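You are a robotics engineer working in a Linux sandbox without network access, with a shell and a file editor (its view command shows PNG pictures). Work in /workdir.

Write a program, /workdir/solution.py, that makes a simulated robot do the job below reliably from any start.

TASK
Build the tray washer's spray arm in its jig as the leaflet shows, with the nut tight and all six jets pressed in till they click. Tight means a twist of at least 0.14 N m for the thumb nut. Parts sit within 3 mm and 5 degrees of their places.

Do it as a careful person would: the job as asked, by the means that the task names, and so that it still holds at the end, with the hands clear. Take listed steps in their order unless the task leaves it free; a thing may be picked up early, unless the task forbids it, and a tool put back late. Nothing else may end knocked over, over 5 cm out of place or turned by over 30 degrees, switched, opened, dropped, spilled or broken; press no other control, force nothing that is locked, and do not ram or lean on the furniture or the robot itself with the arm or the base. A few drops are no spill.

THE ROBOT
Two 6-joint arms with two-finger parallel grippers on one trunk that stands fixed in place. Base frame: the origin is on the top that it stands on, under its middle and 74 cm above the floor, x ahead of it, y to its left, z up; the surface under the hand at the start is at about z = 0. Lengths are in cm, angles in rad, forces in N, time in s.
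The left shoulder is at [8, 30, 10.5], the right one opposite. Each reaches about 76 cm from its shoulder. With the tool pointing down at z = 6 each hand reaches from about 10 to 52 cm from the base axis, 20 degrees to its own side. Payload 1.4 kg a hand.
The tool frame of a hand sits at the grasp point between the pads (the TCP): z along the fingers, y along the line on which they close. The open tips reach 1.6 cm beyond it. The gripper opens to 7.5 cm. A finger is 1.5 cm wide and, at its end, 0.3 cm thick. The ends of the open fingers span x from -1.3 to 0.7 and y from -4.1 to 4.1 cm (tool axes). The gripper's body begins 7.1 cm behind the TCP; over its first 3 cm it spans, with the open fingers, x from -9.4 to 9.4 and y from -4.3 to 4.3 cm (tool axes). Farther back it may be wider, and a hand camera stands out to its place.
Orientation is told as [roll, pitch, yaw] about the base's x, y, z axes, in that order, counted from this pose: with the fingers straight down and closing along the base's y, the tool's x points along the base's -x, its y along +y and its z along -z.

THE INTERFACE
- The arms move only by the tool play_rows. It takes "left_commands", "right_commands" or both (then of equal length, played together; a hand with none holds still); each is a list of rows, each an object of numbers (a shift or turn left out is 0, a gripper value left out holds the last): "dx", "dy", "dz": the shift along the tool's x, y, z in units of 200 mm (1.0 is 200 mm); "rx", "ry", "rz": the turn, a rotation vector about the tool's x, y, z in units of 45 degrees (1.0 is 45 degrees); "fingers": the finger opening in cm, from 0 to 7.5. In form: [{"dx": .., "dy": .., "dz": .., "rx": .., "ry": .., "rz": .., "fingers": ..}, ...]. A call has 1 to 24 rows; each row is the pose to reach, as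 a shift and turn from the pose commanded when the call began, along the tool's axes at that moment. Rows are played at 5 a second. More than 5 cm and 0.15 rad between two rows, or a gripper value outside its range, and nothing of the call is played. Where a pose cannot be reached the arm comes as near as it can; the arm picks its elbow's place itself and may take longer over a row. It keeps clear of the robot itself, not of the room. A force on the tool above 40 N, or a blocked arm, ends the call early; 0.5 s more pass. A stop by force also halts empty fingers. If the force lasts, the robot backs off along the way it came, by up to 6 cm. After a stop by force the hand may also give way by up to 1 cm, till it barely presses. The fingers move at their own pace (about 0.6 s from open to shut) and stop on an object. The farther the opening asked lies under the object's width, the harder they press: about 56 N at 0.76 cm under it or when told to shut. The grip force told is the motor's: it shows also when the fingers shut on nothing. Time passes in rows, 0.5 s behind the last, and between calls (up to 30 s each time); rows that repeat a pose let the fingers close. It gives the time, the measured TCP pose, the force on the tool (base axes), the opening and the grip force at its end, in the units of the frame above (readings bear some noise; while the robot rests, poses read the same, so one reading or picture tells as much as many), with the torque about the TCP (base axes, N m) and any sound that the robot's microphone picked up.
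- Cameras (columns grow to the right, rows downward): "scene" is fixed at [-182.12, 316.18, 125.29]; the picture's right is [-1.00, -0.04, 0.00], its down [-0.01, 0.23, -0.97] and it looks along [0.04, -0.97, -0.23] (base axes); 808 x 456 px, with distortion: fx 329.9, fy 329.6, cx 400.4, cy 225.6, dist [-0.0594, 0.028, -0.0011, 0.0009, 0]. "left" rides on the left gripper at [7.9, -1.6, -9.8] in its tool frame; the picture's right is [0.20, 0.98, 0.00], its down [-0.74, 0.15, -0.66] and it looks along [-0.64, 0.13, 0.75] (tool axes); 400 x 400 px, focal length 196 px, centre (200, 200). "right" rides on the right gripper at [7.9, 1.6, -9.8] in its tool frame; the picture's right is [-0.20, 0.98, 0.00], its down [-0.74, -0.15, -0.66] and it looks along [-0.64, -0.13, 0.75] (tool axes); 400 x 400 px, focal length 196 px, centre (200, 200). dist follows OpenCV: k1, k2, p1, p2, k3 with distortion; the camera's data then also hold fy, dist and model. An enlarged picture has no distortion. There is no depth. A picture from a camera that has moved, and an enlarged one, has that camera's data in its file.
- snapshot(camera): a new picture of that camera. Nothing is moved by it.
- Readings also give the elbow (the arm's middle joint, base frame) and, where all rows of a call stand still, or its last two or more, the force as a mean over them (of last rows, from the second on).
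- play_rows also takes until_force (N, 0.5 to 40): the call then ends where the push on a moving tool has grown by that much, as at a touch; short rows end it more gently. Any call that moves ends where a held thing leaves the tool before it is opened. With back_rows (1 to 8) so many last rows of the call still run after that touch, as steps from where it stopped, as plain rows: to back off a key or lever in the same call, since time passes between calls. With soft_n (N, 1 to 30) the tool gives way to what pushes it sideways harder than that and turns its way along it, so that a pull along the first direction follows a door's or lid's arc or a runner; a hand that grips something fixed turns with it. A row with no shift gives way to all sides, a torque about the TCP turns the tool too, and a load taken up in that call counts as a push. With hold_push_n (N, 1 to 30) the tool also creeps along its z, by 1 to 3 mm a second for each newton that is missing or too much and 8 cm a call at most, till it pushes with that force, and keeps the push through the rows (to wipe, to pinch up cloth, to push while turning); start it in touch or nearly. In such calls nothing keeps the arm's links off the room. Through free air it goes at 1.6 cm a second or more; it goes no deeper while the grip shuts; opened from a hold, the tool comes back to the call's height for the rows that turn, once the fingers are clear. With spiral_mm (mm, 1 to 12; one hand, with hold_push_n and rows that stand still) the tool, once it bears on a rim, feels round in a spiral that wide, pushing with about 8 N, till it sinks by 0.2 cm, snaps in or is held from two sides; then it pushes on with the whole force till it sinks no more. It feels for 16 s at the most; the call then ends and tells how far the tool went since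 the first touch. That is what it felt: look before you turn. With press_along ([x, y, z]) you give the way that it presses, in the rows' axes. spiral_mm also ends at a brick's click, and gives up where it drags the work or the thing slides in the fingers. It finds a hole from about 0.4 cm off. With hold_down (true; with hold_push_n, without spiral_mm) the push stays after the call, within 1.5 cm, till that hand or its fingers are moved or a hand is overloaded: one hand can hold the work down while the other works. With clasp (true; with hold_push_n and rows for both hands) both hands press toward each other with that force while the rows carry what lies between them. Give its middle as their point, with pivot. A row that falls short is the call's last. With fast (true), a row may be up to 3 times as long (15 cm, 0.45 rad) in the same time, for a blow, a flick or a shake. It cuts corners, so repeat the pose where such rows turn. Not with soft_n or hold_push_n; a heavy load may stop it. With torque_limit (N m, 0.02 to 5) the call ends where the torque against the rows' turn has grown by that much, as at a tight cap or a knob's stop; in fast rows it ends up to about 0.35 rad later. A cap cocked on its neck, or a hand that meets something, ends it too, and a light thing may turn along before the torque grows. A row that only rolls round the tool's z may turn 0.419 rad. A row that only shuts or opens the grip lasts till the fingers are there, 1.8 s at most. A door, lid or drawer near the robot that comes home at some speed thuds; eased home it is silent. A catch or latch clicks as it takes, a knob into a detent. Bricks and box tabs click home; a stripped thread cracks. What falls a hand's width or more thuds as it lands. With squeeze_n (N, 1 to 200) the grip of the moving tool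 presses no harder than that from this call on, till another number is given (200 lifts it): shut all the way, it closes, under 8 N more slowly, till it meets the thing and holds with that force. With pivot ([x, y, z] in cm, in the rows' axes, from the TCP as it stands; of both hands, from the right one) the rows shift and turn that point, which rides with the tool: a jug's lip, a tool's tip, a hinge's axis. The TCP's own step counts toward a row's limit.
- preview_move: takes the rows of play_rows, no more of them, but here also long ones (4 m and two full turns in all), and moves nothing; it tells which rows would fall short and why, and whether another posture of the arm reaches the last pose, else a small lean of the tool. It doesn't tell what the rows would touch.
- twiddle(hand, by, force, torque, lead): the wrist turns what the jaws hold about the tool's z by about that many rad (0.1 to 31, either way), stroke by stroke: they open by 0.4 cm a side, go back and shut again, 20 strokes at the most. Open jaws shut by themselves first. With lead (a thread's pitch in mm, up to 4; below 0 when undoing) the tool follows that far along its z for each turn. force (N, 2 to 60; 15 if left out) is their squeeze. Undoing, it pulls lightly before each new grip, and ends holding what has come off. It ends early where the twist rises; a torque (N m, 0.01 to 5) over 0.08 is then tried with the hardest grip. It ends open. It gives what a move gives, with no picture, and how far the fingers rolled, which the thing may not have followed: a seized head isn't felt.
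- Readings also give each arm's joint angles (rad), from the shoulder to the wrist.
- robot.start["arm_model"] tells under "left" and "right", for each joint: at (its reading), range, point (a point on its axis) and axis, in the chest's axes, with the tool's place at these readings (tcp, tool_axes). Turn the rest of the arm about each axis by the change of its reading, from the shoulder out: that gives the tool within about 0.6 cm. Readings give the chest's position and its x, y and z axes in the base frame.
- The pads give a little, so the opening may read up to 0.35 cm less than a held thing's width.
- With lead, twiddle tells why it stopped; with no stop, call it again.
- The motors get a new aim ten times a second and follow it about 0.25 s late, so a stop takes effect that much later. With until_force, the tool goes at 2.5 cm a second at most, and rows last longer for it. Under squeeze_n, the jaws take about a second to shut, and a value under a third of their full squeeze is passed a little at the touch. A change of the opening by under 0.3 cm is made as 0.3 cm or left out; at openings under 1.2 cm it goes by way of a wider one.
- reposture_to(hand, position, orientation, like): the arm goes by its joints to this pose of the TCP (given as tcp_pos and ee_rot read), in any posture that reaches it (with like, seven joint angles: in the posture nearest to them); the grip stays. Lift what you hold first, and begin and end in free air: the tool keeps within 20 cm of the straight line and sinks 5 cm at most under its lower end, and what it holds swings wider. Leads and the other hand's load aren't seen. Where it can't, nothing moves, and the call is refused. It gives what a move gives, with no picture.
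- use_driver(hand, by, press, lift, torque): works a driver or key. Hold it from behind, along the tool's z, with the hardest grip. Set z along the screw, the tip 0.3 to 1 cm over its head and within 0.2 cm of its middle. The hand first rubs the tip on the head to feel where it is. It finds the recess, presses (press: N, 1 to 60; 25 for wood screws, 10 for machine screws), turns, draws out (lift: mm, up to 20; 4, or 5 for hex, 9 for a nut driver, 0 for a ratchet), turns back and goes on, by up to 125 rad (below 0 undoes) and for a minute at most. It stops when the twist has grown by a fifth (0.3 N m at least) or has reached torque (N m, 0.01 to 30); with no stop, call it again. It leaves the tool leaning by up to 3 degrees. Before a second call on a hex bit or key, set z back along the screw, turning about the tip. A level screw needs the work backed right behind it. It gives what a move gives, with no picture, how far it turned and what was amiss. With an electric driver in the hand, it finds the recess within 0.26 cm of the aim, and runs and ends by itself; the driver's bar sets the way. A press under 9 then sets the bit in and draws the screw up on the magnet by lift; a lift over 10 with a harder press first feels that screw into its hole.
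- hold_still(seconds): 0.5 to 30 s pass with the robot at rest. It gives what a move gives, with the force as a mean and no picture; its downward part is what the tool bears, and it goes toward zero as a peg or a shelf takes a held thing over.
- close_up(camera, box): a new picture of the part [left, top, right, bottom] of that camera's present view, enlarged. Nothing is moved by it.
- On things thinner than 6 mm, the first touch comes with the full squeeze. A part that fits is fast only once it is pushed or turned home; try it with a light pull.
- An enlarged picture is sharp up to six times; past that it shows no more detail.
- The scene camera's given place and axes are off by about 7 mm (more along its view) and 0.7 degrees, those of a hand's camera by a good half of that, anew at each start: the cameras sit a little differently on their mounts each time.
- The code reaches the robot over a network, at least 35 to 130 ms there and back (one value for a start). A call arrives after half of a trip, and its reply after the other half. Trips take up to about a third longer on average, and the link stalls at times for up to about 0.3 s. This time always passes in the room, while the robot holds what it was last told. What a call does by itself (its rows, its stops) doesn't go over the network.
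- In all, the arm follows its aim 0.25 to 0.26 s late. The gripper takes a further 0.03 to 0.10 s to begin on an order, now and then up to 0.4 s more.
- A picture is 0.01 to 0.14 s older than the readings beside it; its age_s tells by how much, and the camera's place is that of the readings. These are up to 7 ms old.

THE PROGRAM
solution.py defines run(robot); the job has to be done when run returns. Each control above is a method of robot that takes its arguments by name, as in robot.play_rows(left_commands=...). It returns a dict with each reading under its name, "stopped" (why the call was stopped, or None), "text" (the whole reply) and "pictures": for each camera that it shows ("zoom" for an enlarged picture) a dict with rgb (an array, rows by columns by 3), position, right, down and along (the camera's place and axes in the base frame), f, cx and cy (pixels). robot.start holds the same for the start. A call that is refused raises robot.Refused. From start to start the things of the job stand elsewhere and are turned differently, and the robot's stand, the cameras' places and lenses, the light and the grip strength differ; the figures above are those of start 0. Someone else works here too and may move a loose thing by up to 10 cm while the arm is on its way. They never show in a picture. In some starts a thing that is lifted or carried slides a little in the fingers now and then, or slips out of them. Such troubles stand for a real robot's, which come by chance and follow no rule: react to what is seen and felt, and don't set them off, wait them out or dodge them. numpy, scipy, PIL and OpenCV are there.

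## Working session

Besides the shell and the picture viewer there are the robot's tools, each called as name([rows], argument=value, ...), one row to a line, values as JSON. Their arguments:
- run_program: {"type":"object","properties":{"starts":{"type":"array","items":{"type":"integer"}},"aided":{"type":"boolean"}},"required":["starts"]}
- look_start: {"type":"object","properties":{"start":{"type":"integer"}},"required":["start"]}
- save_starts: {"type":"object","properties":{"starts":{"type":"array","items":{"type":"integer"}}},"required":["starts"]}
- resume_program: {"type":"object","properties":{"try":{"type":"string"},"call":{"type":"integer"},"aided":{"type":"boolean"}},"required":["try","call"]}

Start 0 reads:
clock: 0.0
left_tcp_pos: [39.75, 29.69, 12.36]
left_ee_rot: [-0.003, 0.012, 0.0]
left_force: [1.4, 0.4, -1.0]
left_ft_torque: [-0.02, 0.02, -0.01]
left_finger_gap: 7.5
left_finger_force: 0.1
left_joint angles: [0.007, 0.442, 0.0, 1.292, 1.421, 1.567, 0.007]
left_elbow: [19.28, 29.93, 34.4]
right_tcp_pos: [39.79, -29.67, 12.84]
right_ee_rot: [0.006, 0.017, 0.0]
right_force: [0.6, -0.2, 0.0]
right_ft_torque: [-0.02, 0.0, 0.02]
right_finger_gap: 7.5
right_finger_force: 0.1
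right_joint angles: [0.007, 0.452, 0.0, 1.258, 1.449, 1.566, 0.007]
right_elbow: [19.51, -29.91, 34.29]
chest position: [0.01, 0.03, 10.5]
chest axes: [[1.0, 0.0, 0.0], [0.0, 1.0, 0.0], [0.0, 0.0, 1.0]]
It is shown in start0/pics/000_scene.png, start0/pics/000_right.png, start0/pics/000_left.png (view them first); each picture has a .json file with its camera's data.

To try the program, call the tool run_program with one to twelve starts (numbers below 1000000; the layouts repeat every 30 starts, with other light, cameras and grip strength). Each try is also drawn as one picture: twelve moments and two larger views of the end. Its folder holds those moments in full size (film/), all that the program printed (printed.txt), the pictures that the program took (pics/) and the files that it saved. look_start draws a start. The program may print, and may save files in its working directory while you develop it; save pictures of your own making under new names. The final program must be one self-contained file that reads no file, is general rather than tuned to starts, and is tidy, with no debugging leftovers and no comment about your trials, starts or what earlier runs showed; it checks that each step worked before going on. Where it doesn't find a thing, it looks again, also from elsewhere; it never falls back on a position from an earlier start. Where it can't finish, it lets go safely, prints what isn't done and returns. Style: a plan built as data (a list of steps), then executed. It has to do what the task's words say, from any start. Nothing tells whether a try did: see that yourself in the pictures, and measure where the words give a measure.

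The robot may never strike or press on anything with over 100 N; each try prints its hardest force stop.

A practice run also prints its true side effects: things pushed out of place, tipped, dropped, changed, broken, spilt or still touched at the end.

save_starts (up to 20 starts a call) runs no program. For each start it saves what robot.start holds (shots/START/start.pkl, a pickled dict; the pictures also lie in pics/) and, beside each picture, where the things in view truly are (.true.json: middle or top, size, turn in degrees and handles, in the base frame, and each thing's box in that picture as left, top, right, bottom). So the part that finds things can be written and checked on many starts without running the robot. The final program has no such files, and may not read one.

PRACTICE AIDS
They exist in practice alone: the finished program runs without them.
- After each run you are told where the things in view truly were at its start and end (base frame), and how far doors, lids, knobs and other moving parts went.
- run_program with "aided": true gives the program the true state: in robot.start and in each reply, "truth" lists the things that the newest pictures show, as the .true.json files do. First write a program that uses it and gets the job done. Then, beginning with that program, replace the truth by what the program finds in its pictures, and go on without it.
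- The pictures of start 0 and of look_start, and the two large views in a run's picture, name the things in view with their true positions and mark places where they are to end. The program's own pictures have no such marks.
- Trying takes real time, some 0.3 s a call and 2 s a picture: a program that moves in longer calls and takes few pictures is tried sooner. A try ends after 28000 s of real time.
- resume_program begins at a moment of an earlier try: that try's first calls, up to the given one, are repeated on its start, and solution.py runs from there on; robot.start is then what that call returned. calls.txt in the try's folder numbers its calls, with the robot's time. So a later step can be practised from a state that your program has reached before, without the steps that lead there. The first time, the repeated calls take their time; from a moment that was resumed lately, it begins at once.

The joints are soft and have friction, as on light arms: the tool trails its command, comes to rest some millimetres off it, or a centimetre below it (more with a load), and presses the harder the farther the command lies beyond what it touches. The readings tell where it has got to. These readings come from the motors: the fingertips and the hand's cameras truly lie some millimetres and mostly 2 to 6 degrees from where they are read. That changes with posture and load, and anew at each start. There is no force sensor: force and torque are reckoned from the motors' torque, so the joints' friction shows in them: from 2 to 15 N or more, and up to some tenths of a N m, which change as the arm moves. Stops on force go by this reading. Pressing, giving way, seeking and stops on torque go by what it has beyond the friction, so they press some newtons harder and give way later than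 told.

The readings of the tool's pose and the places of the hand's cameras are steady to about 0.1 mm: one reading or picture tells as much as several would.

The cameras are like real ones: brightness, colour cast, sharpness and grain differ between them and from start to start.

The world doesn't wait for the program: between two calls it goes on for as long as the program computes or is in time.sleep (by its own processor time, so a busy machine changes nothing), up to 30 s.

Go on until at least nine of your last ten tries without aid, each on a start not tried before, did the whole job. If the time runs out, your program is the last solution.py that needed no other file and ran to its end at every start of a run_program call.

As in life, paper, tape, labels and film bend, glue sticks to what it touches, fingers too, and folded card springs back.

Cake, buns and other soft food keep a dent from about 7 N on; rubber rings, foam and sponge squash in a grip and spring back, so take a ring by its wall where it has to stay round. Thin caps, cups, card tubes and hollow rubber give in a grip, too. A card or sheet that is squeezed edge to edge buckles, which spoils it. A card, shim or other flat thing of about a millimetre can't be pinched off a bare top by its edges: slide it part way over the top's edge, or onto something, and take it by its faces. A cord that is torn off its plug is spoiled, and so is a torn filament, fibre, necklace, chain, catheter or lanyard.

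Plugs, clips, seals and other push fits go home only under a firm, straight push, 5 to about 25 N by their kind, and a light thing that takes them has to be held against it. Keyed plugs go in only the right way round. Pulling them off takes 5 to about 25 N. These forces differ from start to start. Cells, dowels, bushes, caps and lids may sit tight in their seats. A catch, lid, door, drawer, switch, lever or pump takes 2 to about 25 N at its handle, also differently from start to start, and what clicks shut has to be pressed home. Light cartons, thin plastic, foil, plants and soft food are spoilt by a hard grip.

```bash
cd /workdir; ls -laR . | head -50; cat start0/pics/*.json; nproc; free -g
```

```text
.:
total 16
drwxr-xr-x  4 agent agent 4096 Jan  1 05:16 .
drwxr-xr-x 22 root  root  4096 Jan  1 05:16 ..
drwxr-xr-x  2 agent agent 4096 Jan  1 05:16 pics
drwxr-xr-x  3 agent agent 4096 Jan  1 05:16 start0

./pics:
total 8
drwxr-xr-x 2 agent agent 4096 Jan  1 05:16 .
drwxr-xr-x 4 agent agent 4096 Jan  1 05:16 ..

./start0:
total 12
drwxr-xr-x 3 agent agent 4096 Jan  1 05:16 .
drwxr-xr-x 4 agent agent 4096 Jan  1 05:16 ..
drwxr-xr-x 2 agent agent 4096 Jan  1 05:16 pics

./start0/pics:
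total 912
drwxr-xr-x 2 agent agent   4096 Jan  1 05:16 .
drwxr-xr-x 3 agent agent   4096 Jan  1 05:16 ..
-rw-r--r-- 1 agent agent    196 Jan  1  1970 000_left.json
-rw-r--r-- 1 agent agent 221668 Jan  1  1970 000_left.png
-rw-r--r-- 1 agent agent    197 Jan  1  1970 000_right.json
-rw-r--r-- 1 agent agent 216311 Jan  1  1970 000_right.png
-rw-r--r-- 1 agent agent    278 Jan  1  1970 000_scene.json
-rw-r--r-- 1 agent agent 469855 Jan  1  1970 000_scene.png
{"position": [32.01, 28.09, 22.25], "right": [-0.2033, 0.9791, -0.0013], "down": [0.7467, 0.1559, 0.6467], "along": [0.6334, 0.1305, -0.7627], "f": 196.3, "cx": 200.0, "cy": 200.0, "age_s": 0.114}{"position": [32.03, -28.22, 22.77], "right": [0.2028, 0.9792, 0.0017], "down": [0.7502, -0.1565, 0.6424], "along": [0.6292, -0.1291, -0.7664], "f": 196.3, "cx": 200.0, "cy": 200.0, "age_s": 0.128}{"position": [-182.12, 316.18, 125.29], "right": [-0.9993, -0.0387, 0.0], "down": [-0.0091, 0.2345, -0.9721], "along": [0.0376, -0.9713, -0.2347], "f": 329.9, "cx": 400.4, "cy": 225.6, "fy": 329.6, "dist": [-0.0594, 0.028, -0.0011, 0.0009, 0], "model": "radial", "age_s": 0.114}2
               total        used        free      shared  buff/cache   available
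Mem:               3           0           3           0           0           3
Swap:              0           0           0
```

View /workdir/start0/pics/000_scene.png

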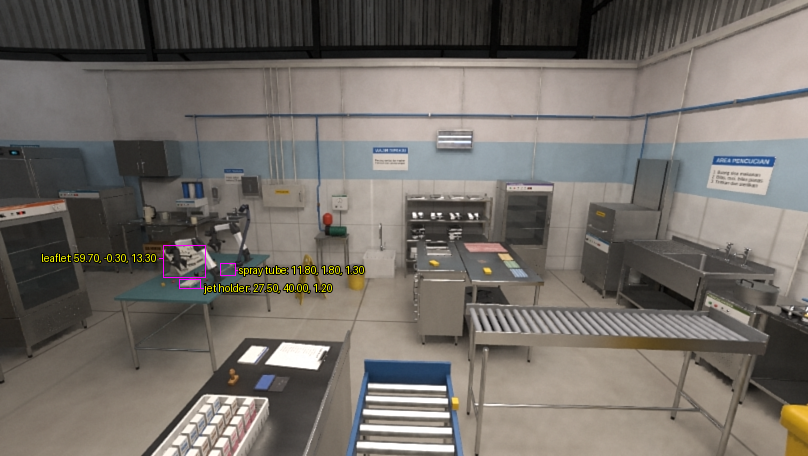

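View /workdir/start0/pics/000_right.png

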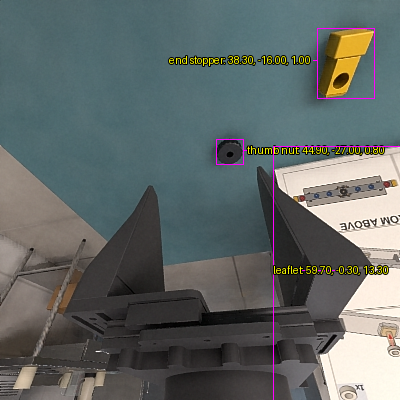

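View /workdir/start0/pics/000_left.png

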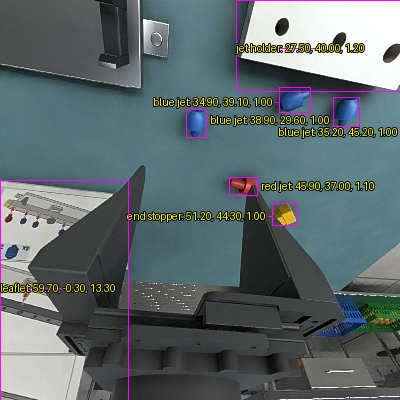

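save_starts(starts=[0,1,2,3,4,5,6,7,8,9,10,11,12,13,14])

```text
shots/0: start.pkl, pics/000_scene.true.json, pics/000_right.true.json, pics/000_left.true.json
shots/1: start.pkl, pics/000_scene.true.json, pics/000_right.true.json, pics/000_left.true.json
shots/2: start.pkl, pics/000_scene.true.json, pics/000_right.true.json, pics/000_left.true.json
shots/3: start.pkl, pics/000_scene.true.json, pics/000_right.true.json, pics/000_left.true.json
shots/4: start.pkl, pics/000_scene.true.json, pics/000_right.true.json, pics/000_left.true.json
shots/5: start.pkl, pics/000_scene.true.json, pics/000_right.true.json, pics/000_left.true.json
shots/6: start.pkl, pics/000_scene.true.json, pics/000_right.true.json, pics/000_left.true.json
shots/7: start.pkl, pics/000_scene.true.json, pics/000_right.true.json, pics/000_left.true.json
shots/8: start.pkl, pics/000_scene.true.json, pics/000_right.true.json, pics/000_left.true.json
shots/9: start.pkl, pics/000_scene.true.json, pics/000_right.true.json, pics/000_left.true.json
shots/10: start.pkl, pics/000_scene.true.json, pics/000_right.true.json, pics/000_left.true.json
shots/11: start.pkl, pics/000_scene.true.json, pics/000_right.true.json, pics/000_left.true.json
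shots/12: start.pkl, pics/000_scene.true.json, pics/000_right.true.json, pics/000_left.true.json
shots/13: start.pkl, pics/000_scene.true.json, pics/000_right.true.json, pics/000_left.true.json
shots/14: start.pkl, pics/000_scene.true.json, pics/000_right.true.json, pics/000_left.true.json
```

look_start(start=1)

```text
clock: 0.0
left_tcp_pos: [39.67, 29.64, 11.64]
left_ee_rot: [-0.005, 0.014, -0.004]
left_force: [-0.1, -0.1, -1.9]
left_ft_torque: [-0.02, 0.0, 0.01]
left_finger_gap: 7.49
left_finger_force: 0.0
left_joint angles: [0.007, 0.438, 0.0, 1.326, 1.391, 1.566, 0.003]
left_elbow: [19.19, 29.9, 34.4]
right_tcp_pos: [39.69, -29.65, 12.16]
right_ee_rot: [0.005, 0.026, 0.0]
right_force: [0.8, -0.6, -0.1]
right_ft_torque: [0.0, 0.0, 0.01]
right_finger_gap: 7.49
right_finger_force: 0.0
right_joint angles: [0.007, 0.454, 0.0, 1.285, 1.429, 1.566, 0.007]
right_elbow: [19.61, -29.92, 34.2]
chest position: [-0.0, 0.01, 10.51]
chest axes: [[1.0, 0.0, 0.0], [0.0, 1.0, 0.0], [0.0, 0.0, 1.0]]
pictures: runs/002_start1/pics/000_scene.png, runs/002_start1/pics/000_right.png, runs/002_start1/pics/000_left.png
```

```bash
cd /workdir; ls shots/0 shots/0/pics; for c in scene left right; do echo == $c; cat shots/0/pics/000_$c.true.json; echo; done; python3 -c "
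import pickle
d=pickle.load(open('shots/0/start.pkl','rb'))
for k,v in d.items():
    if k!='pictures': print(k, v)
print({k:{a:(b if a!='rgb' else b.shape) for a,b in v.items()} for k,v in d['pictures'].items()})
"; python3 -c "import cv2,scipy,numpy,sys;print(cv2.__version__,scipy.__version__,numpy.__version__,sys.version)"; pip list 2>/dev/null; which gcc g++ cc
```

```text
shots/0:
pics
start.pkl

shots/0/pics:
000_left.json
000_left.png
000_left.true.json
000_right.json
000_right.png
000_right.true.json
000_scene.json
000_scene.png
000_scene.true.json
== scene
{"time_s": 0.0, "things": [{"name": "spray tube", "centre": [11.8, 1.8, 1.3], "size": [36.0, 2.6, 2.6], "yaw": 87.0, "tilt": 0, "foot_top_z": [0.0, 2.6], "box": [220, 263, 235, 275]}, {"name": "end stopper", "centre": [51.2, 44.3, 1.0], "size": [4.8, 2.6, 1.9], "yaw": 132.0, "tilt": 0, "foot_top_z": [0.0, 1.9]}, {"name": "end stopper", "centre": [38.3, -16.0, 1.0], "size": [4.8, 2.6, 1.9], "yaw": 174.0, "tilt": 0, "foot_top_z": [0.0, 1.9]}, {"name": "thumb nut", "centre": [44.9, -27.0, 0.8], "size": [3.0, 3.0, 1.6], "yaw": 40.0, "tilt": 0, "foot_top_z": [0.0, 1.6]}, {"name": "blue jet", "centre": [38.9, 29.6, 1.0], "size": [1.9, 1.9, 2.7], "yaw": -179.0, "tilt": 90, "foot_top_z": [0.0, 1.9]}, {"name": "blue jet", "centre": [35.2, 45.2, 1.0], "size": [1.9, 1.9, 2.7], "yaw": -163.0, "tilt": 90, "foot_top_z": [0.0, 1.9]}, {"name": "blue jet", "centre": [34.9, 39.1, 1.0], "size": [1.9, 1.9, 2.7], "yaw": -56.0, "tilt": 90, "foot_top_z": [0.0, 1.9]}, {"name": "red jet", "centre": [45.9, 37.0, 1.1], "size": [2.2, 2.2, 3.6], "yaw": -100.0, "tilt": 90, "foot_top_z": [0.0, 2.2]}, {"name": "jet holder", "centre": [27.5, 40.0, 1.2], "size": [15.2, 10.0, 2.4], "yaw": -90.0, "tilt": 0, "foot_top_z": [0.0, 2.4], "box": [179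, 279, 200, 288]}, {"name": "leaflet", "centre": [59.7, -0.3, 13.3], "size": [42.0, 19.3, 26.5], "yaw": -91.0, "tilt": 0, "foot_top_z": [0.0, 26.5], "box": [163, 245, 205, 277]}]}
== left
{"time_s": 0.0, "things": [{"name": "spray tube", "centre": [11.8, 1.8, 1.3], "size": [36.0, 2.6, 2.6], "yaw": 87.0, "tilt": 0, "foot_top_z": [0.0, 2.6]}, {"name": "end stopper", "centre": [51.2, 44.3, 1.0], "size": [4.8, 2.6, 1.9], "yaw": 132.0, "tilt": 0, "foot_top_z": [0.0, 1.9], "box": [272, 203, 296, 225]}, {"name": "end stopper", "centre": [38.3, -16.0, 1.0], "size": [4.8, 2.6, 1.9], "yaw": 174.0, "tilt": 0, "foot_top_z": [0.0, 1.9]}, {"name": "thumb nut", "centre": [44.9, -27.0, 0.8], "size": [3.0, 3.0, 1.6], "yaw": 40.0, "tilt": 0, "foot_top_z": [0.0, 1.6]}, {"name": "blue jet", "centre": [38.9, 29.6, 1.0], "size": [1.9, 1.9, 2.7], "yaw": -179.0, "tilt": 90, "foot_top_z": [0.0, 1.9], "box": [186, 109, 206, 137]}, {"name": "blue jet", "centre": [35.2, 45.2, 1.0], "size": [1.9, 1.9, 2.7], "yaw": -163.0, "tilt": 90, "foot_top_z": [0.0, 1.9], "box": [333, 97, 359, 126]}, {"name": "blue jet", "centre": [34.9, 39.1, 1.0], "size": [1.9, 1.9, 2.7], "yaw": -56.0, "tilt": 90, "foot_top_z": [0.0, 1.9], "box": [279, 87, 310, 112]}, {"name": "red jet", "centre": [45.9, 37.0, 1.1], "size": [2.2, 2.2, 3.6], "yaw": -100.0, "tilt": 90, "foot_top_z": [0.0, 2.2], "box": [229, 177, 257, 195]}, {"name": "jet holder", "centre": [27.5, 40.0, 1.2], "size": [15.2, 10.0, 2.4], "yaw": -90.0, "tilt": 0, "foot_top_z": [0.0, 2.4], "box": [236, 0, 400, 91]}, {"name": "leaflet", "centre": [59.7, -0.3, 13.3], "size": [42.0, 19.3, 26.5], "yaw": -91.0, "tilt": 0, "foot_top_z": [0.0, 26.5], "box": [0, 180, 128, 400]}]}
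== right
{"time_s": 0.0, "things": [{"name": "spray tube", "centre": [11.8, 1.8, 1.3], "size": [36.0, 2.6, 2.6], "yaw": 87.0, "tilt": 0, "foot_top_z": [0.0, 2.6]}, {"name": "end stopper", "centre": [51.2, 44.3, 1.0], "size": [4.8, 2.6, 1.9], "yaw": 132.0, "tilt": 0, "foot_top_z": [0.0, 1.9]}, {"name": "end stopper", "centre": [38.3, -16.0, 1.0], "size": [4.8, 2.6, 1.9], "yaw": 174.0, "tilt": 0, "foot_top_z": [0.0, 1.9], "box": [317, 28, 374, 98]}, {"name": "thumb nut", "centre": [44.9, -27.0, 0.8], "size": [3.0, 3.0, 1.6], "yaw": 40.0, "tilt": 0, "foot_top_z": [0.0, 1.6], "box": [216, 139, 243, 164]}, {"name": "blue jet", "centre": [38.9, 29.6, 1.0], "size": [1.9, 1.9, 2.7], "yaw": -179.0, "tilt": 90, "foot_top_z": [0.0, 1.9]}, {"name": "blue jet", "centre": [35.2, 45.2, 1.0], "size": [1.9, 1.9, 2.7], "yaw": -163.0, "tilt": 90, "foot_top_z": [0.0, 1.9]}, {"name": "blue jet", "centre": [34.9, 39.1, 1.0], "size": [1.9, 1.9, 2.7], "yaw": -56.0, "tilt": 90, "foot_top_z": [0.0, 1.9]}, {"name": "red jet", "centre": [45.9, 37.0, 1.1], "size": [2.2, 2.2, 3.6], "yaw": -100.0, "tilt": 90, "foot_top_z": [0.0, 2.2]}, {"name": "jet holder", "centre": [27.5, 40.0, 1.2], "size": [15.2, 10.0, 2.4], "yaw": -90.0, "tilt": 0, "foot_top_z": [0.0, 2.4]}, {"name": "leaflet", "centre": [59.7, -0.3, 13.3], "size": [42.0, 19.3, 26.5], "yaw": -91.0, "tilt": 0, "foot_top_z": [0.0, 26.5], "box": [273, 146, 400, 400]}]}
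stopped None
text clock: 0.0
left_tcp_pos: [39.75, 29.69, 12.36]
left_ee_rot: [-0.003, 0.012, 0.0]
left_force: [1.4, 0.4, -1.0]
left_ft_torque: [-0.02, 0.02, -0.01]
left_finger_gap: 7.5
left_finger_force: 0.1
left_joint angles: [0.007, 0.442, 0.0, 1.292, 1.421, 1.567, 0.007]
left_elbow: [19.28, 29.93, 34.4]
right_tcp_pos: [39.79, -29.67, 12.84]
right_ee_rot: [0.006, 0.017, 0.0]
right_force: [0.6, -0.2, 0.0]
right_ft_torque: [-0.02, 0.0, 0.02]
right_finger_gap: 7.5
right_finger_force: 0.1
right_joint angles: [0.007, 0.452, 0.0, 1.258, 1.449, 1.566, 0.007]
right_elbow: [19.51, -29.91, 34.29]
chest position: [0.01, 0.03, 10.5]
chest axes: [[1.0, 0.0, 0.0], [0.0, 1.0, 0.0], [0.0, 0.0, 1.0]]
clock 0.0
left_tcp_pos [39.75, 29.69, 12.36]
left_ee_rot [-0.003, 0.012, 0.0]
left_force [1.4, 0.4, -1.0]
left_ft_torque [-0.02, 0.02, -0.01]
left_finger_gap 7.5
left_finger_force 0.1
left_joint angles [0.007, 0.442, 0.0, 1.292, 1.421, 1.567, 0.007]
left_elbow [19.28, 29.93, 34.4]
right_tcp_pos [39.79, -29.67, 12.84]
right_ee_rot [0.006, 0.017, 0.0]
right_force [0.6, -0.2, 0.0]
right_ft_torque [-0.02, 0.0, 0.02]
right_finger_gap 7.5
right_finger_force 0.1
right_joint angles [0.007, 0.452, 0.0, 1.258, 1.449, 1.566, 0.007]
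right_elbow [19.51, -29.91, 34.29]
chest position [0.01, 0.03, 10.5]
chest axes [[1.0, 0.0, 0.0], [0.0, 1.0, 0.0], [0.0, 0.0, 1.0]]
arm_model {'left': {'at': [0.00611, 0.44209, 0.0, 1.29067, 1.42035, 1.56643, 0.00646], 'range': [[-2.58309, 3.01942], [-1.53589, 2.05949], [0.0, 0.0], [0.03491, 3.05433], [-1.53589, 1.53589], [0.03491, 3.10669], [-2.05949, 2.05949]], 'point': [[6.0, 30.0, -4.09], [8.0, 29.99, 0.0], [8.0, 29.99, 0.0], [19.3, 29.92, 23.86], [44.44, 29.76, 25.83], [48.31, 29.74, 18.39], [44.32, 29.75, 14.9]], 'axis': [[0.0, 0.0, -1.0], [0.0061, 1.0, 0.0], [0.0, 0.0, 0.0], [0.0061, 1.0, 0.0], [0.0061, 1.0, 0.0], [0.9999, -0.0061, -0.0116], [0.0116, 0.0043, 0.9999]], 'slides': [False, False, False, False, False, False, False], 'tcp': [39.76, 29.69, 1.86], 'tool_axes': [[-0.9999, -0.0004, 0.0116], [-0.0004, 1.0, -0.0043], [-0.0116, -0.0043, -0.9999]]}, 'right': {'at': [0.00681, 0.45152, 0.0, 1.25838, 1.44862, 1.56573, 0.00646], 'range': [[-2.58309, 3.01942], [-1.53589, 2.05949], [0.0, 0.0], [0.03491, 3.05433], [-1.53589, 1.53589], [0.03491, 3.10669], [-2.05949, 2.05949]], 'point': [[6.0, -30.0, -4.09], [8.0, -29.98, 0.0], [8.0, -29.98, 0.0], [19.52, -29.91, 23.76], [44.62, -29.74, 26.3], [48.44, -29.71, 18.83], [44.43, -29.72, 15.37]], 'axis': [[0.0, 0.0, 1.0], [-0.0067, 1.0, 0.0], [0.0, 0.0, 0.0], [-0.0067, 1.0, 0.0], [-0.0067, 1.0, 0.0], [-0.9998, -0.0067, 0.0171], [-0.0172, 0.005, -0.9998]], 'slides': [False, False, False, False, False, False, False], 'tcp': [39.8, -29.66, 2.35], 'tool_axes': [[-0.9999, -0.0002, 0.0172], [-0.0002, 1.0, 0.005], [-0.0172, 0.005, -0.9998]]}}
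{'scene': {'position': array([-182.12,  316.18,  125.29]), 'right': array([-0.9993, -0.0387,  0.    ]), 'down': array([-0.0091,  0.2345, -0.9721]), 'along': array([ 0.0376, -0.9713, -0.2347]), 'f': 329.9, 'cx': 400.4, 'cy': 225.6, 'fy': 329.6, 'dist': array([-0.0594,  0.028 , -0.0011,  0.0009,  0.    ]), 'model': 'radial', 'age_s': 0.114, 'rgb': (456, 808, 3)}, 'right': {'position': array([ 32.03, -28.22,  22.77]), 'right': array([0.2028, 0.9792, 0.0017]), 'down': array([ 0.7502, -0.1565,  0.6424]), 'along': array([ 0.6292, -0.1291, -0.7664]), 'f': 196.3, 'cx': 200.0, 'cy': 200.0, 'age_s': 0.128, 'rgb': (400, 400, 3)}, 'left': {'position': array([32.01, 28.09, 22.25]), 'right': array([-0.2033,  0.9791, -0.0013]), 'down': array([0.7467, 0.1559, 0.6467]), 'along': array([ 0.6334,  0.1305, -0.7627]), 'f': 196.3, 'cx': 200.0, 'cy': 200.0, 'age_s': 0.114, 'rgb': (400, 400, 3)}}
4.12.0 1.16.1 2.3.5 3.13.15 (main, Aug  5 2026, 12:25:43) [GCC 15.3.0]which: no gcc in (/usr/local/sbin:/usr/local/bin:/usr/sbin:/usr/bin:/sbin:/bin)
which: no g++ in (/usr/local/sbin:/usr/local/bin:/usr/sbin:/usr/bin:/sbin:/bin)
which: no cc in (/usr/local/sbin:/usr/local/bin:/usr/sbin:/usr/bin:/sbin:/bin)
```

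View /workdir/runs/002_start1/pics/000_left.png

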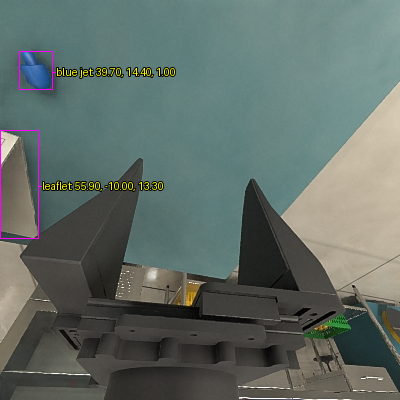

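View /workdir/runs/002_start1/pics/000_right.png

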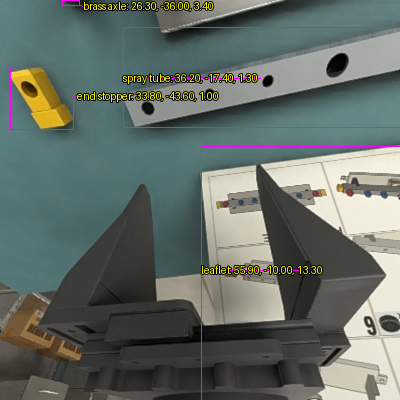

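```bash
cd /workdir; cat > solution.py <<'EOF'
import numpy as np
from scipy.spatial.transform import Rotation as Rot
from PIL import Image
R0=np.diag([-1.,1,-1])
def run(robot):
    print(robot.start.keys())
    print([m for m in dir(robot) if not m.startswith('_')])
    def shot(h,name):
        r=robot.snapshot(camera=h)
        return r
    r=robot.reposture_to(hand='right',position=[38,-8,28],orientation=[0,0,0.3])
    print(r['text'])
    r=robot.snapshot(camera='right'); print(r['text'])
    for box in ([0,100,200,300],[200,100,400,300],[100,150,300,350]):
        r=robot.close_up(camera='right',box=box); print(r['text'], {k:(v if k!='rgb' else v.shape) for k,v in r['pictures']['zoom'].items()})
    r=robot.reposture_to(hand='right',position=[25,-18,28],orientation=[0,0.7,0])
    print(r['text'])
    r=robot.snapshot(camera='right')
    r=robot.close_up(camera='right',box=[0,0,400,400])
    r=robot.reposture_to(hand='left',position=[25,18,28],orientation=[0,0.7,0])
    print(r['text'])
    r=robot.snapshot(camera='left')
    r=robot.close_up(camera='left',box=[0,0,400,400])
    r=robot.play_rows(left_commands=[{'dz':-0.05},{'dz':-0.1}])
    print(r['text']); print(r.keys(), r['pictures'].keys())
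    print(r.get('truth'))
EOF
```

```text
(no output)
```

run_program(starts=[0], aided=true)

```text
start 0: the program crashed; ended at 0 s after 1 calls; force stops 0; side effects: none; picture: runs/003_start0/film.png
truly, at the start (base frame, cm): spray tube middle [11.8, 1.8, 1.3], turned 87.0 degrees; end stopper middle [51.2, 44.3, 1.0], turned 132.0 degrees; end stopper middle [38.3, -16.0, 1.0], turned 174.0 degrees; thumb nut middle [44.9, -27.0, 0.8], turned 40.0 degrees; blue jet middle [38.9, 29.6, 1.0], turned -179.0 degrees; blue jet middle [35.2, 45.2, 1.0], turned -163.0 degrees; blue jet middle [34.9, 39.1, 1.0], turned -56.0 degrees; red jet middle [45.9, 37.0, 1.1], turned -100.0 degrees; jet holder middle [27.5, 40.0, 1.2], turned -90.0 degrees; leaflet middle [59.7, -0.3, 13.3], turned -91.0 degrees
truly, at the end (base frame, cm): spray tube middle [11.8, 1.8, 1.3], turned 87.0 degrees; end stopper middle [51.2, 44.3, 1.0], turned 132.0 degrees; end stopper middle [38.3, -16.0, 1.0], turned 174.0 degrees; thumb nut middle [44.9, -27.0, 0.8], turned 40.0 degrees; blue jet middle [38.9, 29.6, 1.0], turned -179.0 degrees; blue jet middle [35.2, 45.2, 1.0], turned -163.0 degrees; blue jet middle [34.9, 39.1, 1.0], turned -56.0 degrees; red jet middle [45.9, 37.0, 1.1], turned -100.0 degrees; jet holder middle [27.5, 40.0, 1.2], turned -90.0 degrees; leaflet middle [59.7, -0.3, 13.3], turned -91.0 degrees
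dict_keys(['stopped', 'text', 'clock', 'left_tcp_pos', 'left_ee_rot', 'left_force', 'left_ft_torque', 'left_finger_gap', 'left_finger_force', 'left_joint angles', 'left_elbow', 'right_tcp_pos', 'right_ee_rot', 'right_force', 'right_ft_torque', 'right_finger_gap', 'right_finger_force', 'right_joint angles', 'right_elbow', 'chest position', 'chest axes', 'truth', 'pictures', 'arm_model'])
['Refused', 'start']
Traceback (most recent call last):
  File "solution.py", line 11, in run
    r=robot.reposture_to(hand='right',position=[38,-8,28],orientation=[0,0,0.3])
Refused: it found no way there; nothing moved
```

```bash
cd /workdir; mkdir -p dev; cat > dev/kin.py <<'EOF'
import numpy as np, pickle
from scipy.spatial.transform import Rotation as Rot
from scipy.optimize import least_squares
R0=np.diag([-1.,1,-1])
def rpy(r,p,y): return Rot.from_euler('xyz',[r,p,y]).as_matrix()@R0
class Arm:
    def __init__(s,m,chest):
        idx=[0,1,3,4,5,6]
        s.at=np.array(m['at'])[idx]; s.rng=np.array(m['range'])[idx]
        s.pt=np.array(m['point'])[idx]+chest; s.ax=np.array(m['axis'])[idx]; s.ax/=np.linalg.norm(s.ax,axis=1)[:,None]
        s.tcp=np.array(m['tcp'])+chest; s.R=np.array(m['tool_axes']).T
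    def fk(s,q):
        R=np.eye(3); t=np.zeros(3)
        for i in range(6):
            Ri=Rot.from_rotvec(s.ax[i]*(q[i]-s.at[i])).as_matrix()
            t=t+R@(s.pt[i]-Ri@s.pt[i]); R=R@Ri
        return R@s.tcp+t, R@s.R
    def ik(s,p,R,q0=None):
        if q0 is None: q0=s.at
        def f(q):
            pp,RR=s.fk(q)
            return np.r_[pp-p,20*Rot.from_matrix(RR@R.T).as_rotvec()]
        r=least_squares(f,np.clip(q0,s.rng[:,0]+1e-3,s.rng[:,1]-1e-3),bounds=(s.rng[:,0],s.rng[:,1]))
        return r.x,np.linalg.norm(r.fun)
def load(n=0):
    d=pickle.load(open(f'/workdir/shots/{n}/start.pkl','rb'))
    return {h:Arm(d['arm_model'][h],np.array(d['chest position'])) for h in ('left','right')}
if __name__=='__main__':
    A=load()['left']
    for pitch in (-0.6,-0.3,0,0.3,0.6):
        print('pitch',pitch)
        for z in (40,35,30,25,20,15,10,5,1):
            print('%3d '%z+''.join('#' if A.ik(np.array([6+r,30,z]),rpy(0,pitch,0))[1]<0.05 else '.' for r in range(4,72,2)))
    print('    '+''.join(str((r//10)%10) for r in range(4,72,2)))
EOF
python3 dev/kin.py; python3 - <<'EOF'
import json
for n in range(15):
    t=json.load(open(f'/workdir/shots/{n}/pics/000_left.true.json'))['things']
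    print(n,'; '.join('%s %s y%d t%d'%(x['name'],x['centre'],x['yaw'],x['tilt']) for x in t))
EOF
```

```text
pitch -0.6
 40 ..................................
 35 ..................................
 30 .......############...............
 25 ....###################...........
 20 ..#######################.........
 15 .##########################.......
 10 ############################......
  5 .############################.....
  1 ..############################....
pitch -0.3
 40 ..................................
 35 ..................................
 30 ..................................
 25 ..................................
 20 ....################..............
 15 ..####################............
 10 ########################..........
  5 #########################.........
  1 ##########################........
pitch 0
 40 ..................................
 35 ..................................
 30 ..................................
 25 ..................................
 20 ..................................
 15 ...#############..................
 10 ###################...............
  5 #####################.............
  1 ######################............
pitch 0.3
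 40 ..................................
 35 ..................................
 30 ..................................
 25 ..................................
 20 ..................................
 15 ..................................
 10 ############......................
  5 ################..................
  1 #################.................
pitch 0.6
 40 ..................................
 35 ..................................
 30 ..................................
 25 ..................................
 20 ..................................
 15 ..................................
 10 ..................................
  5 ##########........................
  1 ############......................
    0001111122222333334444455555666667
0 spray tube [11.8, 1.8, 1.3] y87 t0; end stopper [51.2, 44.3, 1.0] y132 t0; end stopper [38.3, -16.0, 1.0] y174 t0; thumb nut [44.9, -27.0, 0.8] y40 t0; blue jet [38.9, 29.6, 1.0] y-179 t90; blue jet [35.2, 45.2, 1.0] y-163 t90; blue jet [34.9, 39.1, 1.0] y-56 t90; red jet [45.9, 37.0, 1.1] y-100 t90; jet holder [27.5, 40.0, 1.2] y-90 t0; leaflet [59.7, -0.3, 13.3] y-91 t0
1 brass axle [26.3, -36.0, 3.4] y103 t0; spray tube [36.2, -17.4, 1.3] y90 t0; end stopper [33.8, -43.6, 1.0] y-4 t0; blue jet [39.7, 14.4, 1.0] y19 t90; jet holder [22.5, 15.0, 1.2] y-90 t0; leaflet [55.9, -10.0, 13.3] y-93 t0
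2 bearing ring [36.5, -14.9, 0.6] y74 t0; spray tube [24.4, 1.6, 1.3] y-83 t0; end stopper [35.3, -21.3, 1.0] y-50 t0; blue jet [31.8, 23.5, 1.0] y-159 t90; blue jet [36.3, 34.7, 1.0] y101 t90; blue jet [37.9, 41.7, 1.0] y126 t90; jet holder [27.5, 35.0, 1.2] y-90 t0; leaflet [55.2, 12.5, 13.3] y-89 t0
3 spray tube [20.4, 23.7, 1.3] y-149 t0; end stopper [72.1, 27.6, 1.0] y78 t0; blue jet [40.4, 42.7, 1.0] y30 t90; blue jet [61.5, 33.4, 1.0] y-97 t90; blue jet [43.5, 20.6, 2.2] y-99 t90; blue jet [66.7, 23.4, 1.0] y-4 t90; red jet [42.9, 36.9, 1.1] y63 t90; jet holder [54.8, 37.1, 1.2] y-135 t0; leaflet [60.1, -7.4, 13.3] y-135 t0
4 brass axle [41.1, -35.1, 3.4] y-12 t0; bearing ring [23.3, -58.9, 0.6] y-128 t0; spray tube [18.9, -50.1, 1.3] y-1 t0; end stopper [42.7, 7.6, 1.0] y-24 t0; end stopper [42.3, -20.7, 1.0] y114 t0; blue jet [15.2, -4.3, 1.0] y46 t90; blue jet [26.5, -7.2, 1.0] y27 t90; blue jet [38.6, -7.9, 1.0] y11 t90; blue jet [26.0, 9.9, 1.0] y76 t90; red jet [14.5, -12.5, 1.1] y-74 t90; red jet [23.9, 25.1, 1.1] y15 t90; leaflet [61.1, -15.7, 13.3] y-95 t0; jet holder [19.7, 9.6, 1.2] y-90 t0
5 brass axle [37.3, -28.2, 3.4] y92 t0; spray tube [20.9, -7.3, 1.3] y-93 t0; end stopper [41.4, -17.0, 1.0] y18 t0; blue jet [45.0, 28.5, 1.0] y132 t90; red jet [39.8, 27.3, 1.1] y-110 t90; jet holder [27.5, 25.0, 1.2] y-90 t0; leaflet [58.7, -6.5, 13.3] y-99 t0
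6 bearing ring [45.4, -44.2, 0.6] y113 t0; spray tube [23.2, -22.8, 1.3] y-71 t0; end stopper [51.8, 29.1, 1.0] y-17 t0; thumb nut [41.4, -28.3, 0.8] y26 t0; blue jet [34.1, -15.2, 2.1] y-132 t90; red jet [45.6, -8.5, 1.1] y-79 t90; red jet [37.7, 20.6, 1.1] y177 t90; jet holder [27.5, 20.0, 1.2] y-90 t0; leaflet [61.2, -11.2, 13.3] y-86 t0
7 bearing ring [40.4, -42.9, 0.6] y-9 t0; spray tube [21.7, -8.4, 1.3] y-90 t0; end stopper [10.2, -0.2, 1.0] y110 t0; end stopper [48.6, -35.5, 1.0] y52 t0; thumb nut [12.8, -19.3, 0.8] y-100 t0; blue jet [35.0, 37.1, 1.0] y-170 t90; blue jet [43.1, -6.0, 1.0] y-147 t90; blue jet [46.5, 20.4, 1.0] y148 t90; blue jet [40.0, 7.1, 1.0] y171 t90; red jet [38.0, 24.2, 1.1] y135 t90; red jet [53.7, 19.0, 1.1] y-141 t90; jet holder [27.5, 25.0, 1.2] y-90 t0; leaflet [53.9, -8.5, 13.3] y-88 t0
8 brass axle [9.7, 4.9, 3.4] y171 t0; spray tube [16.2, 15.5, 1.3] y-88 t0; end stopper [34.9, -15.1, 1.0] y110 t0; thumb nut [41.0, -8.6, 0.8] y154 t0; blue jet [34.0, 18.0, 2.2] y22 t90; blue jet [45.2, 13.6, 1.0] y-71 t90; red jet [37.7, 25.0, 1.1] y137 t90; jet holder [27.5, 40.0, 1.2] y-90 t0; leaflet [59.9, 13.1, 13.3] y-89 t0
9 brass axle [10.4, -1.4, 3.4] y81 t0; bearing ring [48.9, -15.5, 0.6] y-132 t0; spray tube [20.2, 17.0, 1.3] y-96 t0; end stopper [43.2, 42.6, 1.0] y-128 t0; end stopper [17.1, -10.2, 1.0] y130 t0; thumb nut [9.7, 12.7, 0.8] y-84 t0; blue jet [41.1, 26.6, 1.0] y-94 t90; blue jet [41.7, 54.9, 1.0] y-56 t90; blue jet [16.4, 49.2, 1.0] y82 t90; red jet [41.5, 49.8, 1.1] y16 t90; red jet [30.7, 63.7, 1.1] y-72 t90; leaflet [57.7, 14.3, 13.3] y-102 t0; jet holder [26.0, 49.5, 1.2] y-94 t0
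10 brass axle [41.0, -43.3, 3.4] y73 t0; bearing ring [20.8, -35.2, 0.6] y174 t0; spray tube [18.2, -11.6, 1.3] y-90 t0; end stopper [37.0, 0.5, 1.0] y108 t0; thumb nut [36.8, -21.4, 0.8] y-9 t0; blue jet [21.0, -11.0, 0.9] y-96 t90; blue jet [18.0, 11.4, 0.9] y94 t90; blue jet [36.7, 20.3, 1.0] y135 t90; blue jet [20.8, 10.1, 1.3] y-70 t128; red jet [36.7, -7.0, 1.1] y-1 t90; red jet [35.8, 8.7, 1.1] y11 t90; jet holder [22.5, 20.0, 1.2] y-90 t0; leaflet [53.2, -10.6, 13.3] y-87 t0
11 brass axle [13.5, -2.2, 3.4] y137 t0; bearing ring [20.1, 10.2, 0.6] y-131 t0; spray tube [22.4, 26.0, 1.3] y31 t0; end stopper [65.0, 49.4, 1.0] y93 t0; end stopper [33.4, -24.2, 1.0] y27 t0; thumb nut [33.6, 0.7, 0.8] y-96 t0; blue jet [68.1, 28.0, 1.0] y27 t90; blue jet [51.8, 21.1, 0.9] y-75 t90; blue jet [48.0, 46.3, 1.0] y-30 t90; blue jet [33.7, 0.6, 2.5] y-100 t90; red jet [45.8, 9.0, 1.1] y117 t90; red jet [65.4, 35.4, 1.1] y176 t90; jet holder [54.8, 37.1, 1.2] y-135 t0; leaflet [63.9, 0.1, 13.3] y-141 t0
12 brass axle [29.8, -32.8, 3.4] y147 t0; bearing ring [43.4, -28.2, 0.6] y62 t0; spray tube [22.6, 4.5, 1.3] y-90 t0; blue jet [35.0, 22.7, 0.9] y-82 t90; red jet [47.7, 38.1, 1.1] y79 t90; jet holder [32.3, 31.0, 1.2] y-82 t0; leaflet [60.3, -5.0, 13.3] y-98 t0
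13 brass axle [34.1, -35.5, 3.4] y-12 t0; bearing ring [26.1, -39.8, 0.6] y-85 t0; spray tube [18.6, -8.2, 1.3] y-93 t0; thumb nut [45.0, -41.7, 0.8] y24 t0; blue jet [39.0, 14.7, 1.0] y-110 t90; blue jet [46.1, 18.3, 1.0] y40 t90; red jet [38.7, 9.3, 1.1] y179 t90; red jet [45.6, 27.1, 1.1] y-110 t90; jet holder [27.5, 20.0, 1.2] y-90 t0; leaflet [59.0, -11.3, 13.3] y-91 t0
14 bearing ring [46.8, -33.3, 0.6] y6 t0; spray tube [15.4, -20.2, 1.3] y88 t0; end stopper [36.6, -42.7, 1.0] y-62 t0; thumb nut [40.0, -13.5, 0.8] y-169 t0; blue jet [42.6, 22.2, 1.0] y70 t90; blue jet [36.8, 21.7, 1.0] y10 t90; jet holder [27.5, 20.0, 1.2] y-90 t0; leaflet [56.5, -3.7, 13.3] y-80 t0
```

```bash
cd /workdir; cat > dev/base.py <<'EOF'
import numpy as np, pickle
from scipy.spatial.transform import Rotation as Rot
R0=np.diag([-1.,1,-1])
def rpy(r,p,y): return Rot.from_euler('xyz',[r,p,y]).as_matrix()@R0
class Hand:
    def __init__(s,robot,h):
        s.robot=robot; s.h=h; s.last=robot.start
        s.p,s.R=s.meas()
    def meas(s): return np.array(s.last[s.h+'_tcp_pos']), rpy(*s.last[s.h+'_ee_rot'])
    def go(s,p,R=None,fingers=None,step=4.0,rstep=0.13,hold=0,**kw):
        p=np.array(p,float); R=s.R if R is None else R
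        d=s.R.T@(p-s.p); rv=Rot.from_matrix(s.R.T@R).as_rotvec()
        n=max(1,int(np.ceil(max(np.linalg.norm(d)/step,np.linalg.norm(rv)/rstep))))
        if n+hold>24:
            s.go(s.p+(p-s.p)/2,s.R@Rot.from_rotvec(rv/2).as_matrix(),fingers,step,rstep,**kw)
            return s.go(p,R,fingers,step,rstep,hold,**kw)
        rows=[]
        for i in list(range(1,n+1))+[n]*hold:
            a=d*i/n/20; b=rv*i/n/(np.pi/4)
            row=dict(zip(('dx','dy','dz','rx','ry','rz'),map(float,np.r_[a,b])))
            if fingers is not None: row['fingers']=fingers
            rows.append(row)
        s.last=s.robot.play_rows(**{s.h+'_commands':rows},**kw)
        s.p,s.R=p,R
        return s.last
EOF
cat dev/base.py > solution.py; cat >> solution.py <<'EOF'
def run(robot):
    L=Hand(robot,'left'); R=Hand(robot,'right')
    r=R.go([32,-8,27],rpy(0,-0.6,0.3))
    print(r['text']); print(r.keys(), r['pictures'].keys())
    r=robot.snapshot(camera='right'); print(r['text'])
    for box in ([0,0,400,400],[100,100,300,300],[150,150,250,250],[150,150,200,200],[0,100,400,200]):
        r=robot.close_up(camera='right',box=box); print(r['text'], {k:(v if k!='rgb' else v.shape) for k,v in r['pictures']['zoom'].items()})
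    r=R.go([30,-8,17],rpy(0,-0.2,0.15))
    r=robot.close_up(camera='right',box=[0,0,400,400])
    r=R.go([22,-12,15],rpy(0,0,0.15))
    r=robot.close_up(camera='right',box=[0,0,400,400])
    r=L.go([22,22,15],rpy(0,0,-0.15))
    r=robot.close_up(camera='left',box=[0,0,400,400])
    r=R.go([30,-25,15],rpy(0,0,0.15))
    r=robot.close_up(camera='scene',box=[110,210,270,310])
    print(r.get('truth'))
EOF
```

```text
(no output)
```

run_program(starts=[0], aided=true)

```text
start 0: the program ran to its end; ended at 8 s after 15 calls; force stops 0; side effects: none; picture: runs/004_start0/film.png
truly, at the start (base frame, cm): spray tube middle [11.8, 1.8, 1.3], turned 87.0 degrees; end stopper middle [51.2, 44.3, 1.0], turned 132.0 degrees; end stopper middle [38.3, -16.0, 1.0], turned 174.0 degrees; thumb nut middle [44.9, -27.0, 0.8], turned 40.0 degrees; blue jet middle [38.9, 29.6, 1.0], turned -179.0 degrees; blue jet middle [35.2, 45.2, 1.0], turned -163.0 degrees; blue jet middle [34.9, 39.1, 1.0], turned -56.0 degrees; red jet middle [45.9, 37.0, 1.1], turned -100.0 degrees; jet holder middle [27.5, 40.0, 1.2], turned -90.0 degrees; leaflet middle [59.7, -0.3, 13.3], turned -91.0 degrees
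truly, at the end (base frame, cm): bearing ring middle [18.1, -15.9, 0.6], turned -141.0 degrees; spray tube middle [11.8, 1.8, 1.3], turned 87.0 degrees; end stopper middle [51.2, 44.3, 1.0], turned 132.0 degrees; end stopper middle [38.3, -16.0, 1.0], turned 174.0 degrees; thumb nut middle [44.9, -27.0, 0.8], turned 40.0 degrees; blue jet middle [38.9, 29.6, 1.0], turned -179.0 degrees; blue jet middle [18.7, 44.3, 1.0], turned -99.0 degrees; blue jet middle [35.2, 45.2, 1.0], turned -163.0 degrees; blue jet middle [34.9, 39.1, 1.0], turned -56.0 degrees; red jet middle [16.6, 31.7, 1.1], turned 68.0 degrees; red jet middle [45.9, 37.0, 1.1], turned -100.0 degrees; jet holder middle [27.5, 40.0, 1.2], turned -90.0 degrees; leaflet middle [59.7, -0.3, 13.3], turned -91.0 degrees
]), 'right': array([-0.1365,  0.9828,  0.1243]), 'down': array([ 0.2785, -0.0823,  0.957 ]), 'along': array([ 0.9507,  0.1652, -0.2624]), 'f': 785.1, 'cx': 200.0, 'cy': 200.0, 'age_s': 0.128, 'rgb': (400, 400, 3)}
8.00 times; it has an f, cx and cy of its own {'position': array([ 19.97, -10.26,  30.67]), 'right': array([-0.1367,  0.9828,  0.1243]), 'down': array([ 0.2785, -0.0823,  0.957 ]), 'along': array([ 0.9506,  0.1654, -0.2624]), 'f': 1570.1, 'cx': 400.0, 'cy': 400.0, 'age_s': 0.121, 'rgb': (400, 400, 3)}
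1.00 times; it has an f, cx and cy of its own {'position': array([ 19.98, -10.25,  30.68]), 'right': array([-0.1372,  0.9828,  0.1243]), 'down': array([ 0.2783, -0.0822,  0.957 ]), 'along': array([ 0.9506,  0.1659, -0.2623]), 'f': 196.3, 'cx': 200.0, 'cy': 200.0, 'age_s': 0.128, 'rgb': (400, 400, 3)}
[{'name': 'bearing ring', 'centre': [18.1, -15.9, 0.6], 'size': [3.4, 3.2, 1.2], 'yaw': -141.0, 'tilt': 0, 'foot_top_z': [0.0, 1.2]}, {'name': 'spray tube', 'centre': [11.8, 1.8, 1.3], 'size': [36.0, 2.6, 2.6], 'yaw': 87.0, 'tilt': 0, 'foot_top_z': [0.0, 2.6]}, {'name': 'end stopper', 'centre': [51.2, 44.3, 1.0], 'size': [4.8, 2.6, 1.9], 'yaw': 132.0, 'tilt': 0, 'foot_top_z': [0.0, 1.9]}, {'name': 'end stopper', 'centre': [38.3, -16.0, 1.0], 'size': [4.8, 2.6, 1.9], 'yaw': 174.0, 'tilt': 0, 'foot_top_z': [0.0, 1.9]}, {'name': 'thumb nut', 'centre': [44.9, -27.0, 0.8], 'size': [3.0, 3.0, 1.6], 'yaw': 40.0, 'tilt': 0, 'foot_top_z': [0.0, 1.6]}, {'name': 'blue jet', 'centre': [38.9, 29.6, 1.0], 'size': [1.9, 1.9, 2.7], 'yaw': -179.0, 'tilt': 90, 'foot_top_z': [0.0, 1.9]}, {'name': 'blue jet', 'centre': [18.7, 44.3, 1.0], 'size': [1.9, 1.9, 2.7], 'yaw': -99.0, 'tilt': 90, 'foot_top_z': [0.0, 1.9]}, {'name': 'blue jet', 'centre': [35.2, 45.2, 1.0], 'size': [1.9, 1.9, 2.7], 'yaw': -163.0, 'tilt': 90, 'foot_top_z': [0.0, 1.9]}, {'name': 'blue jet', 'centre': [34.9, 39.1, 1.0], 'size': [1.9, 1.9, 2.7], 'yaw': -56.0, 'tilt': 90, 'foot_top_z': [0.0, 1.9]}, {'name': 'red jet', 'centre': [16.6, 31.7, 1.1], 'size': [2.2, 2.2, 3.6], 'yaw': 68.0, 'tilt': 90, 'foot_top_z': [0.0, 2.2]}, {'name': 'red jet', 'centre': [45.9, 37.0, 1.1], 'size': [2.2, 2.2, 3.6], 'yaw': -100.0, 'tilt': 90, 'foot_top_z': [0.0, 2.2]}, {'name': 'jet holder', 'centre': [27.5, 40.0, 1.2], 'size': [15.2, 10.0, 2.4], 'yaw':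 -90.0, 'tilt': 0, 'foot_top_z': [0.0, 2.4]}, {'name': 'leaflet', 'centre': [59.7, -0.3, 13.3], 'size': [42.0, 19.3, 26.5], 'yaw': -91.0, 'tilt': 0, 'foot_top_z': [0.0, 26.5]}]
```

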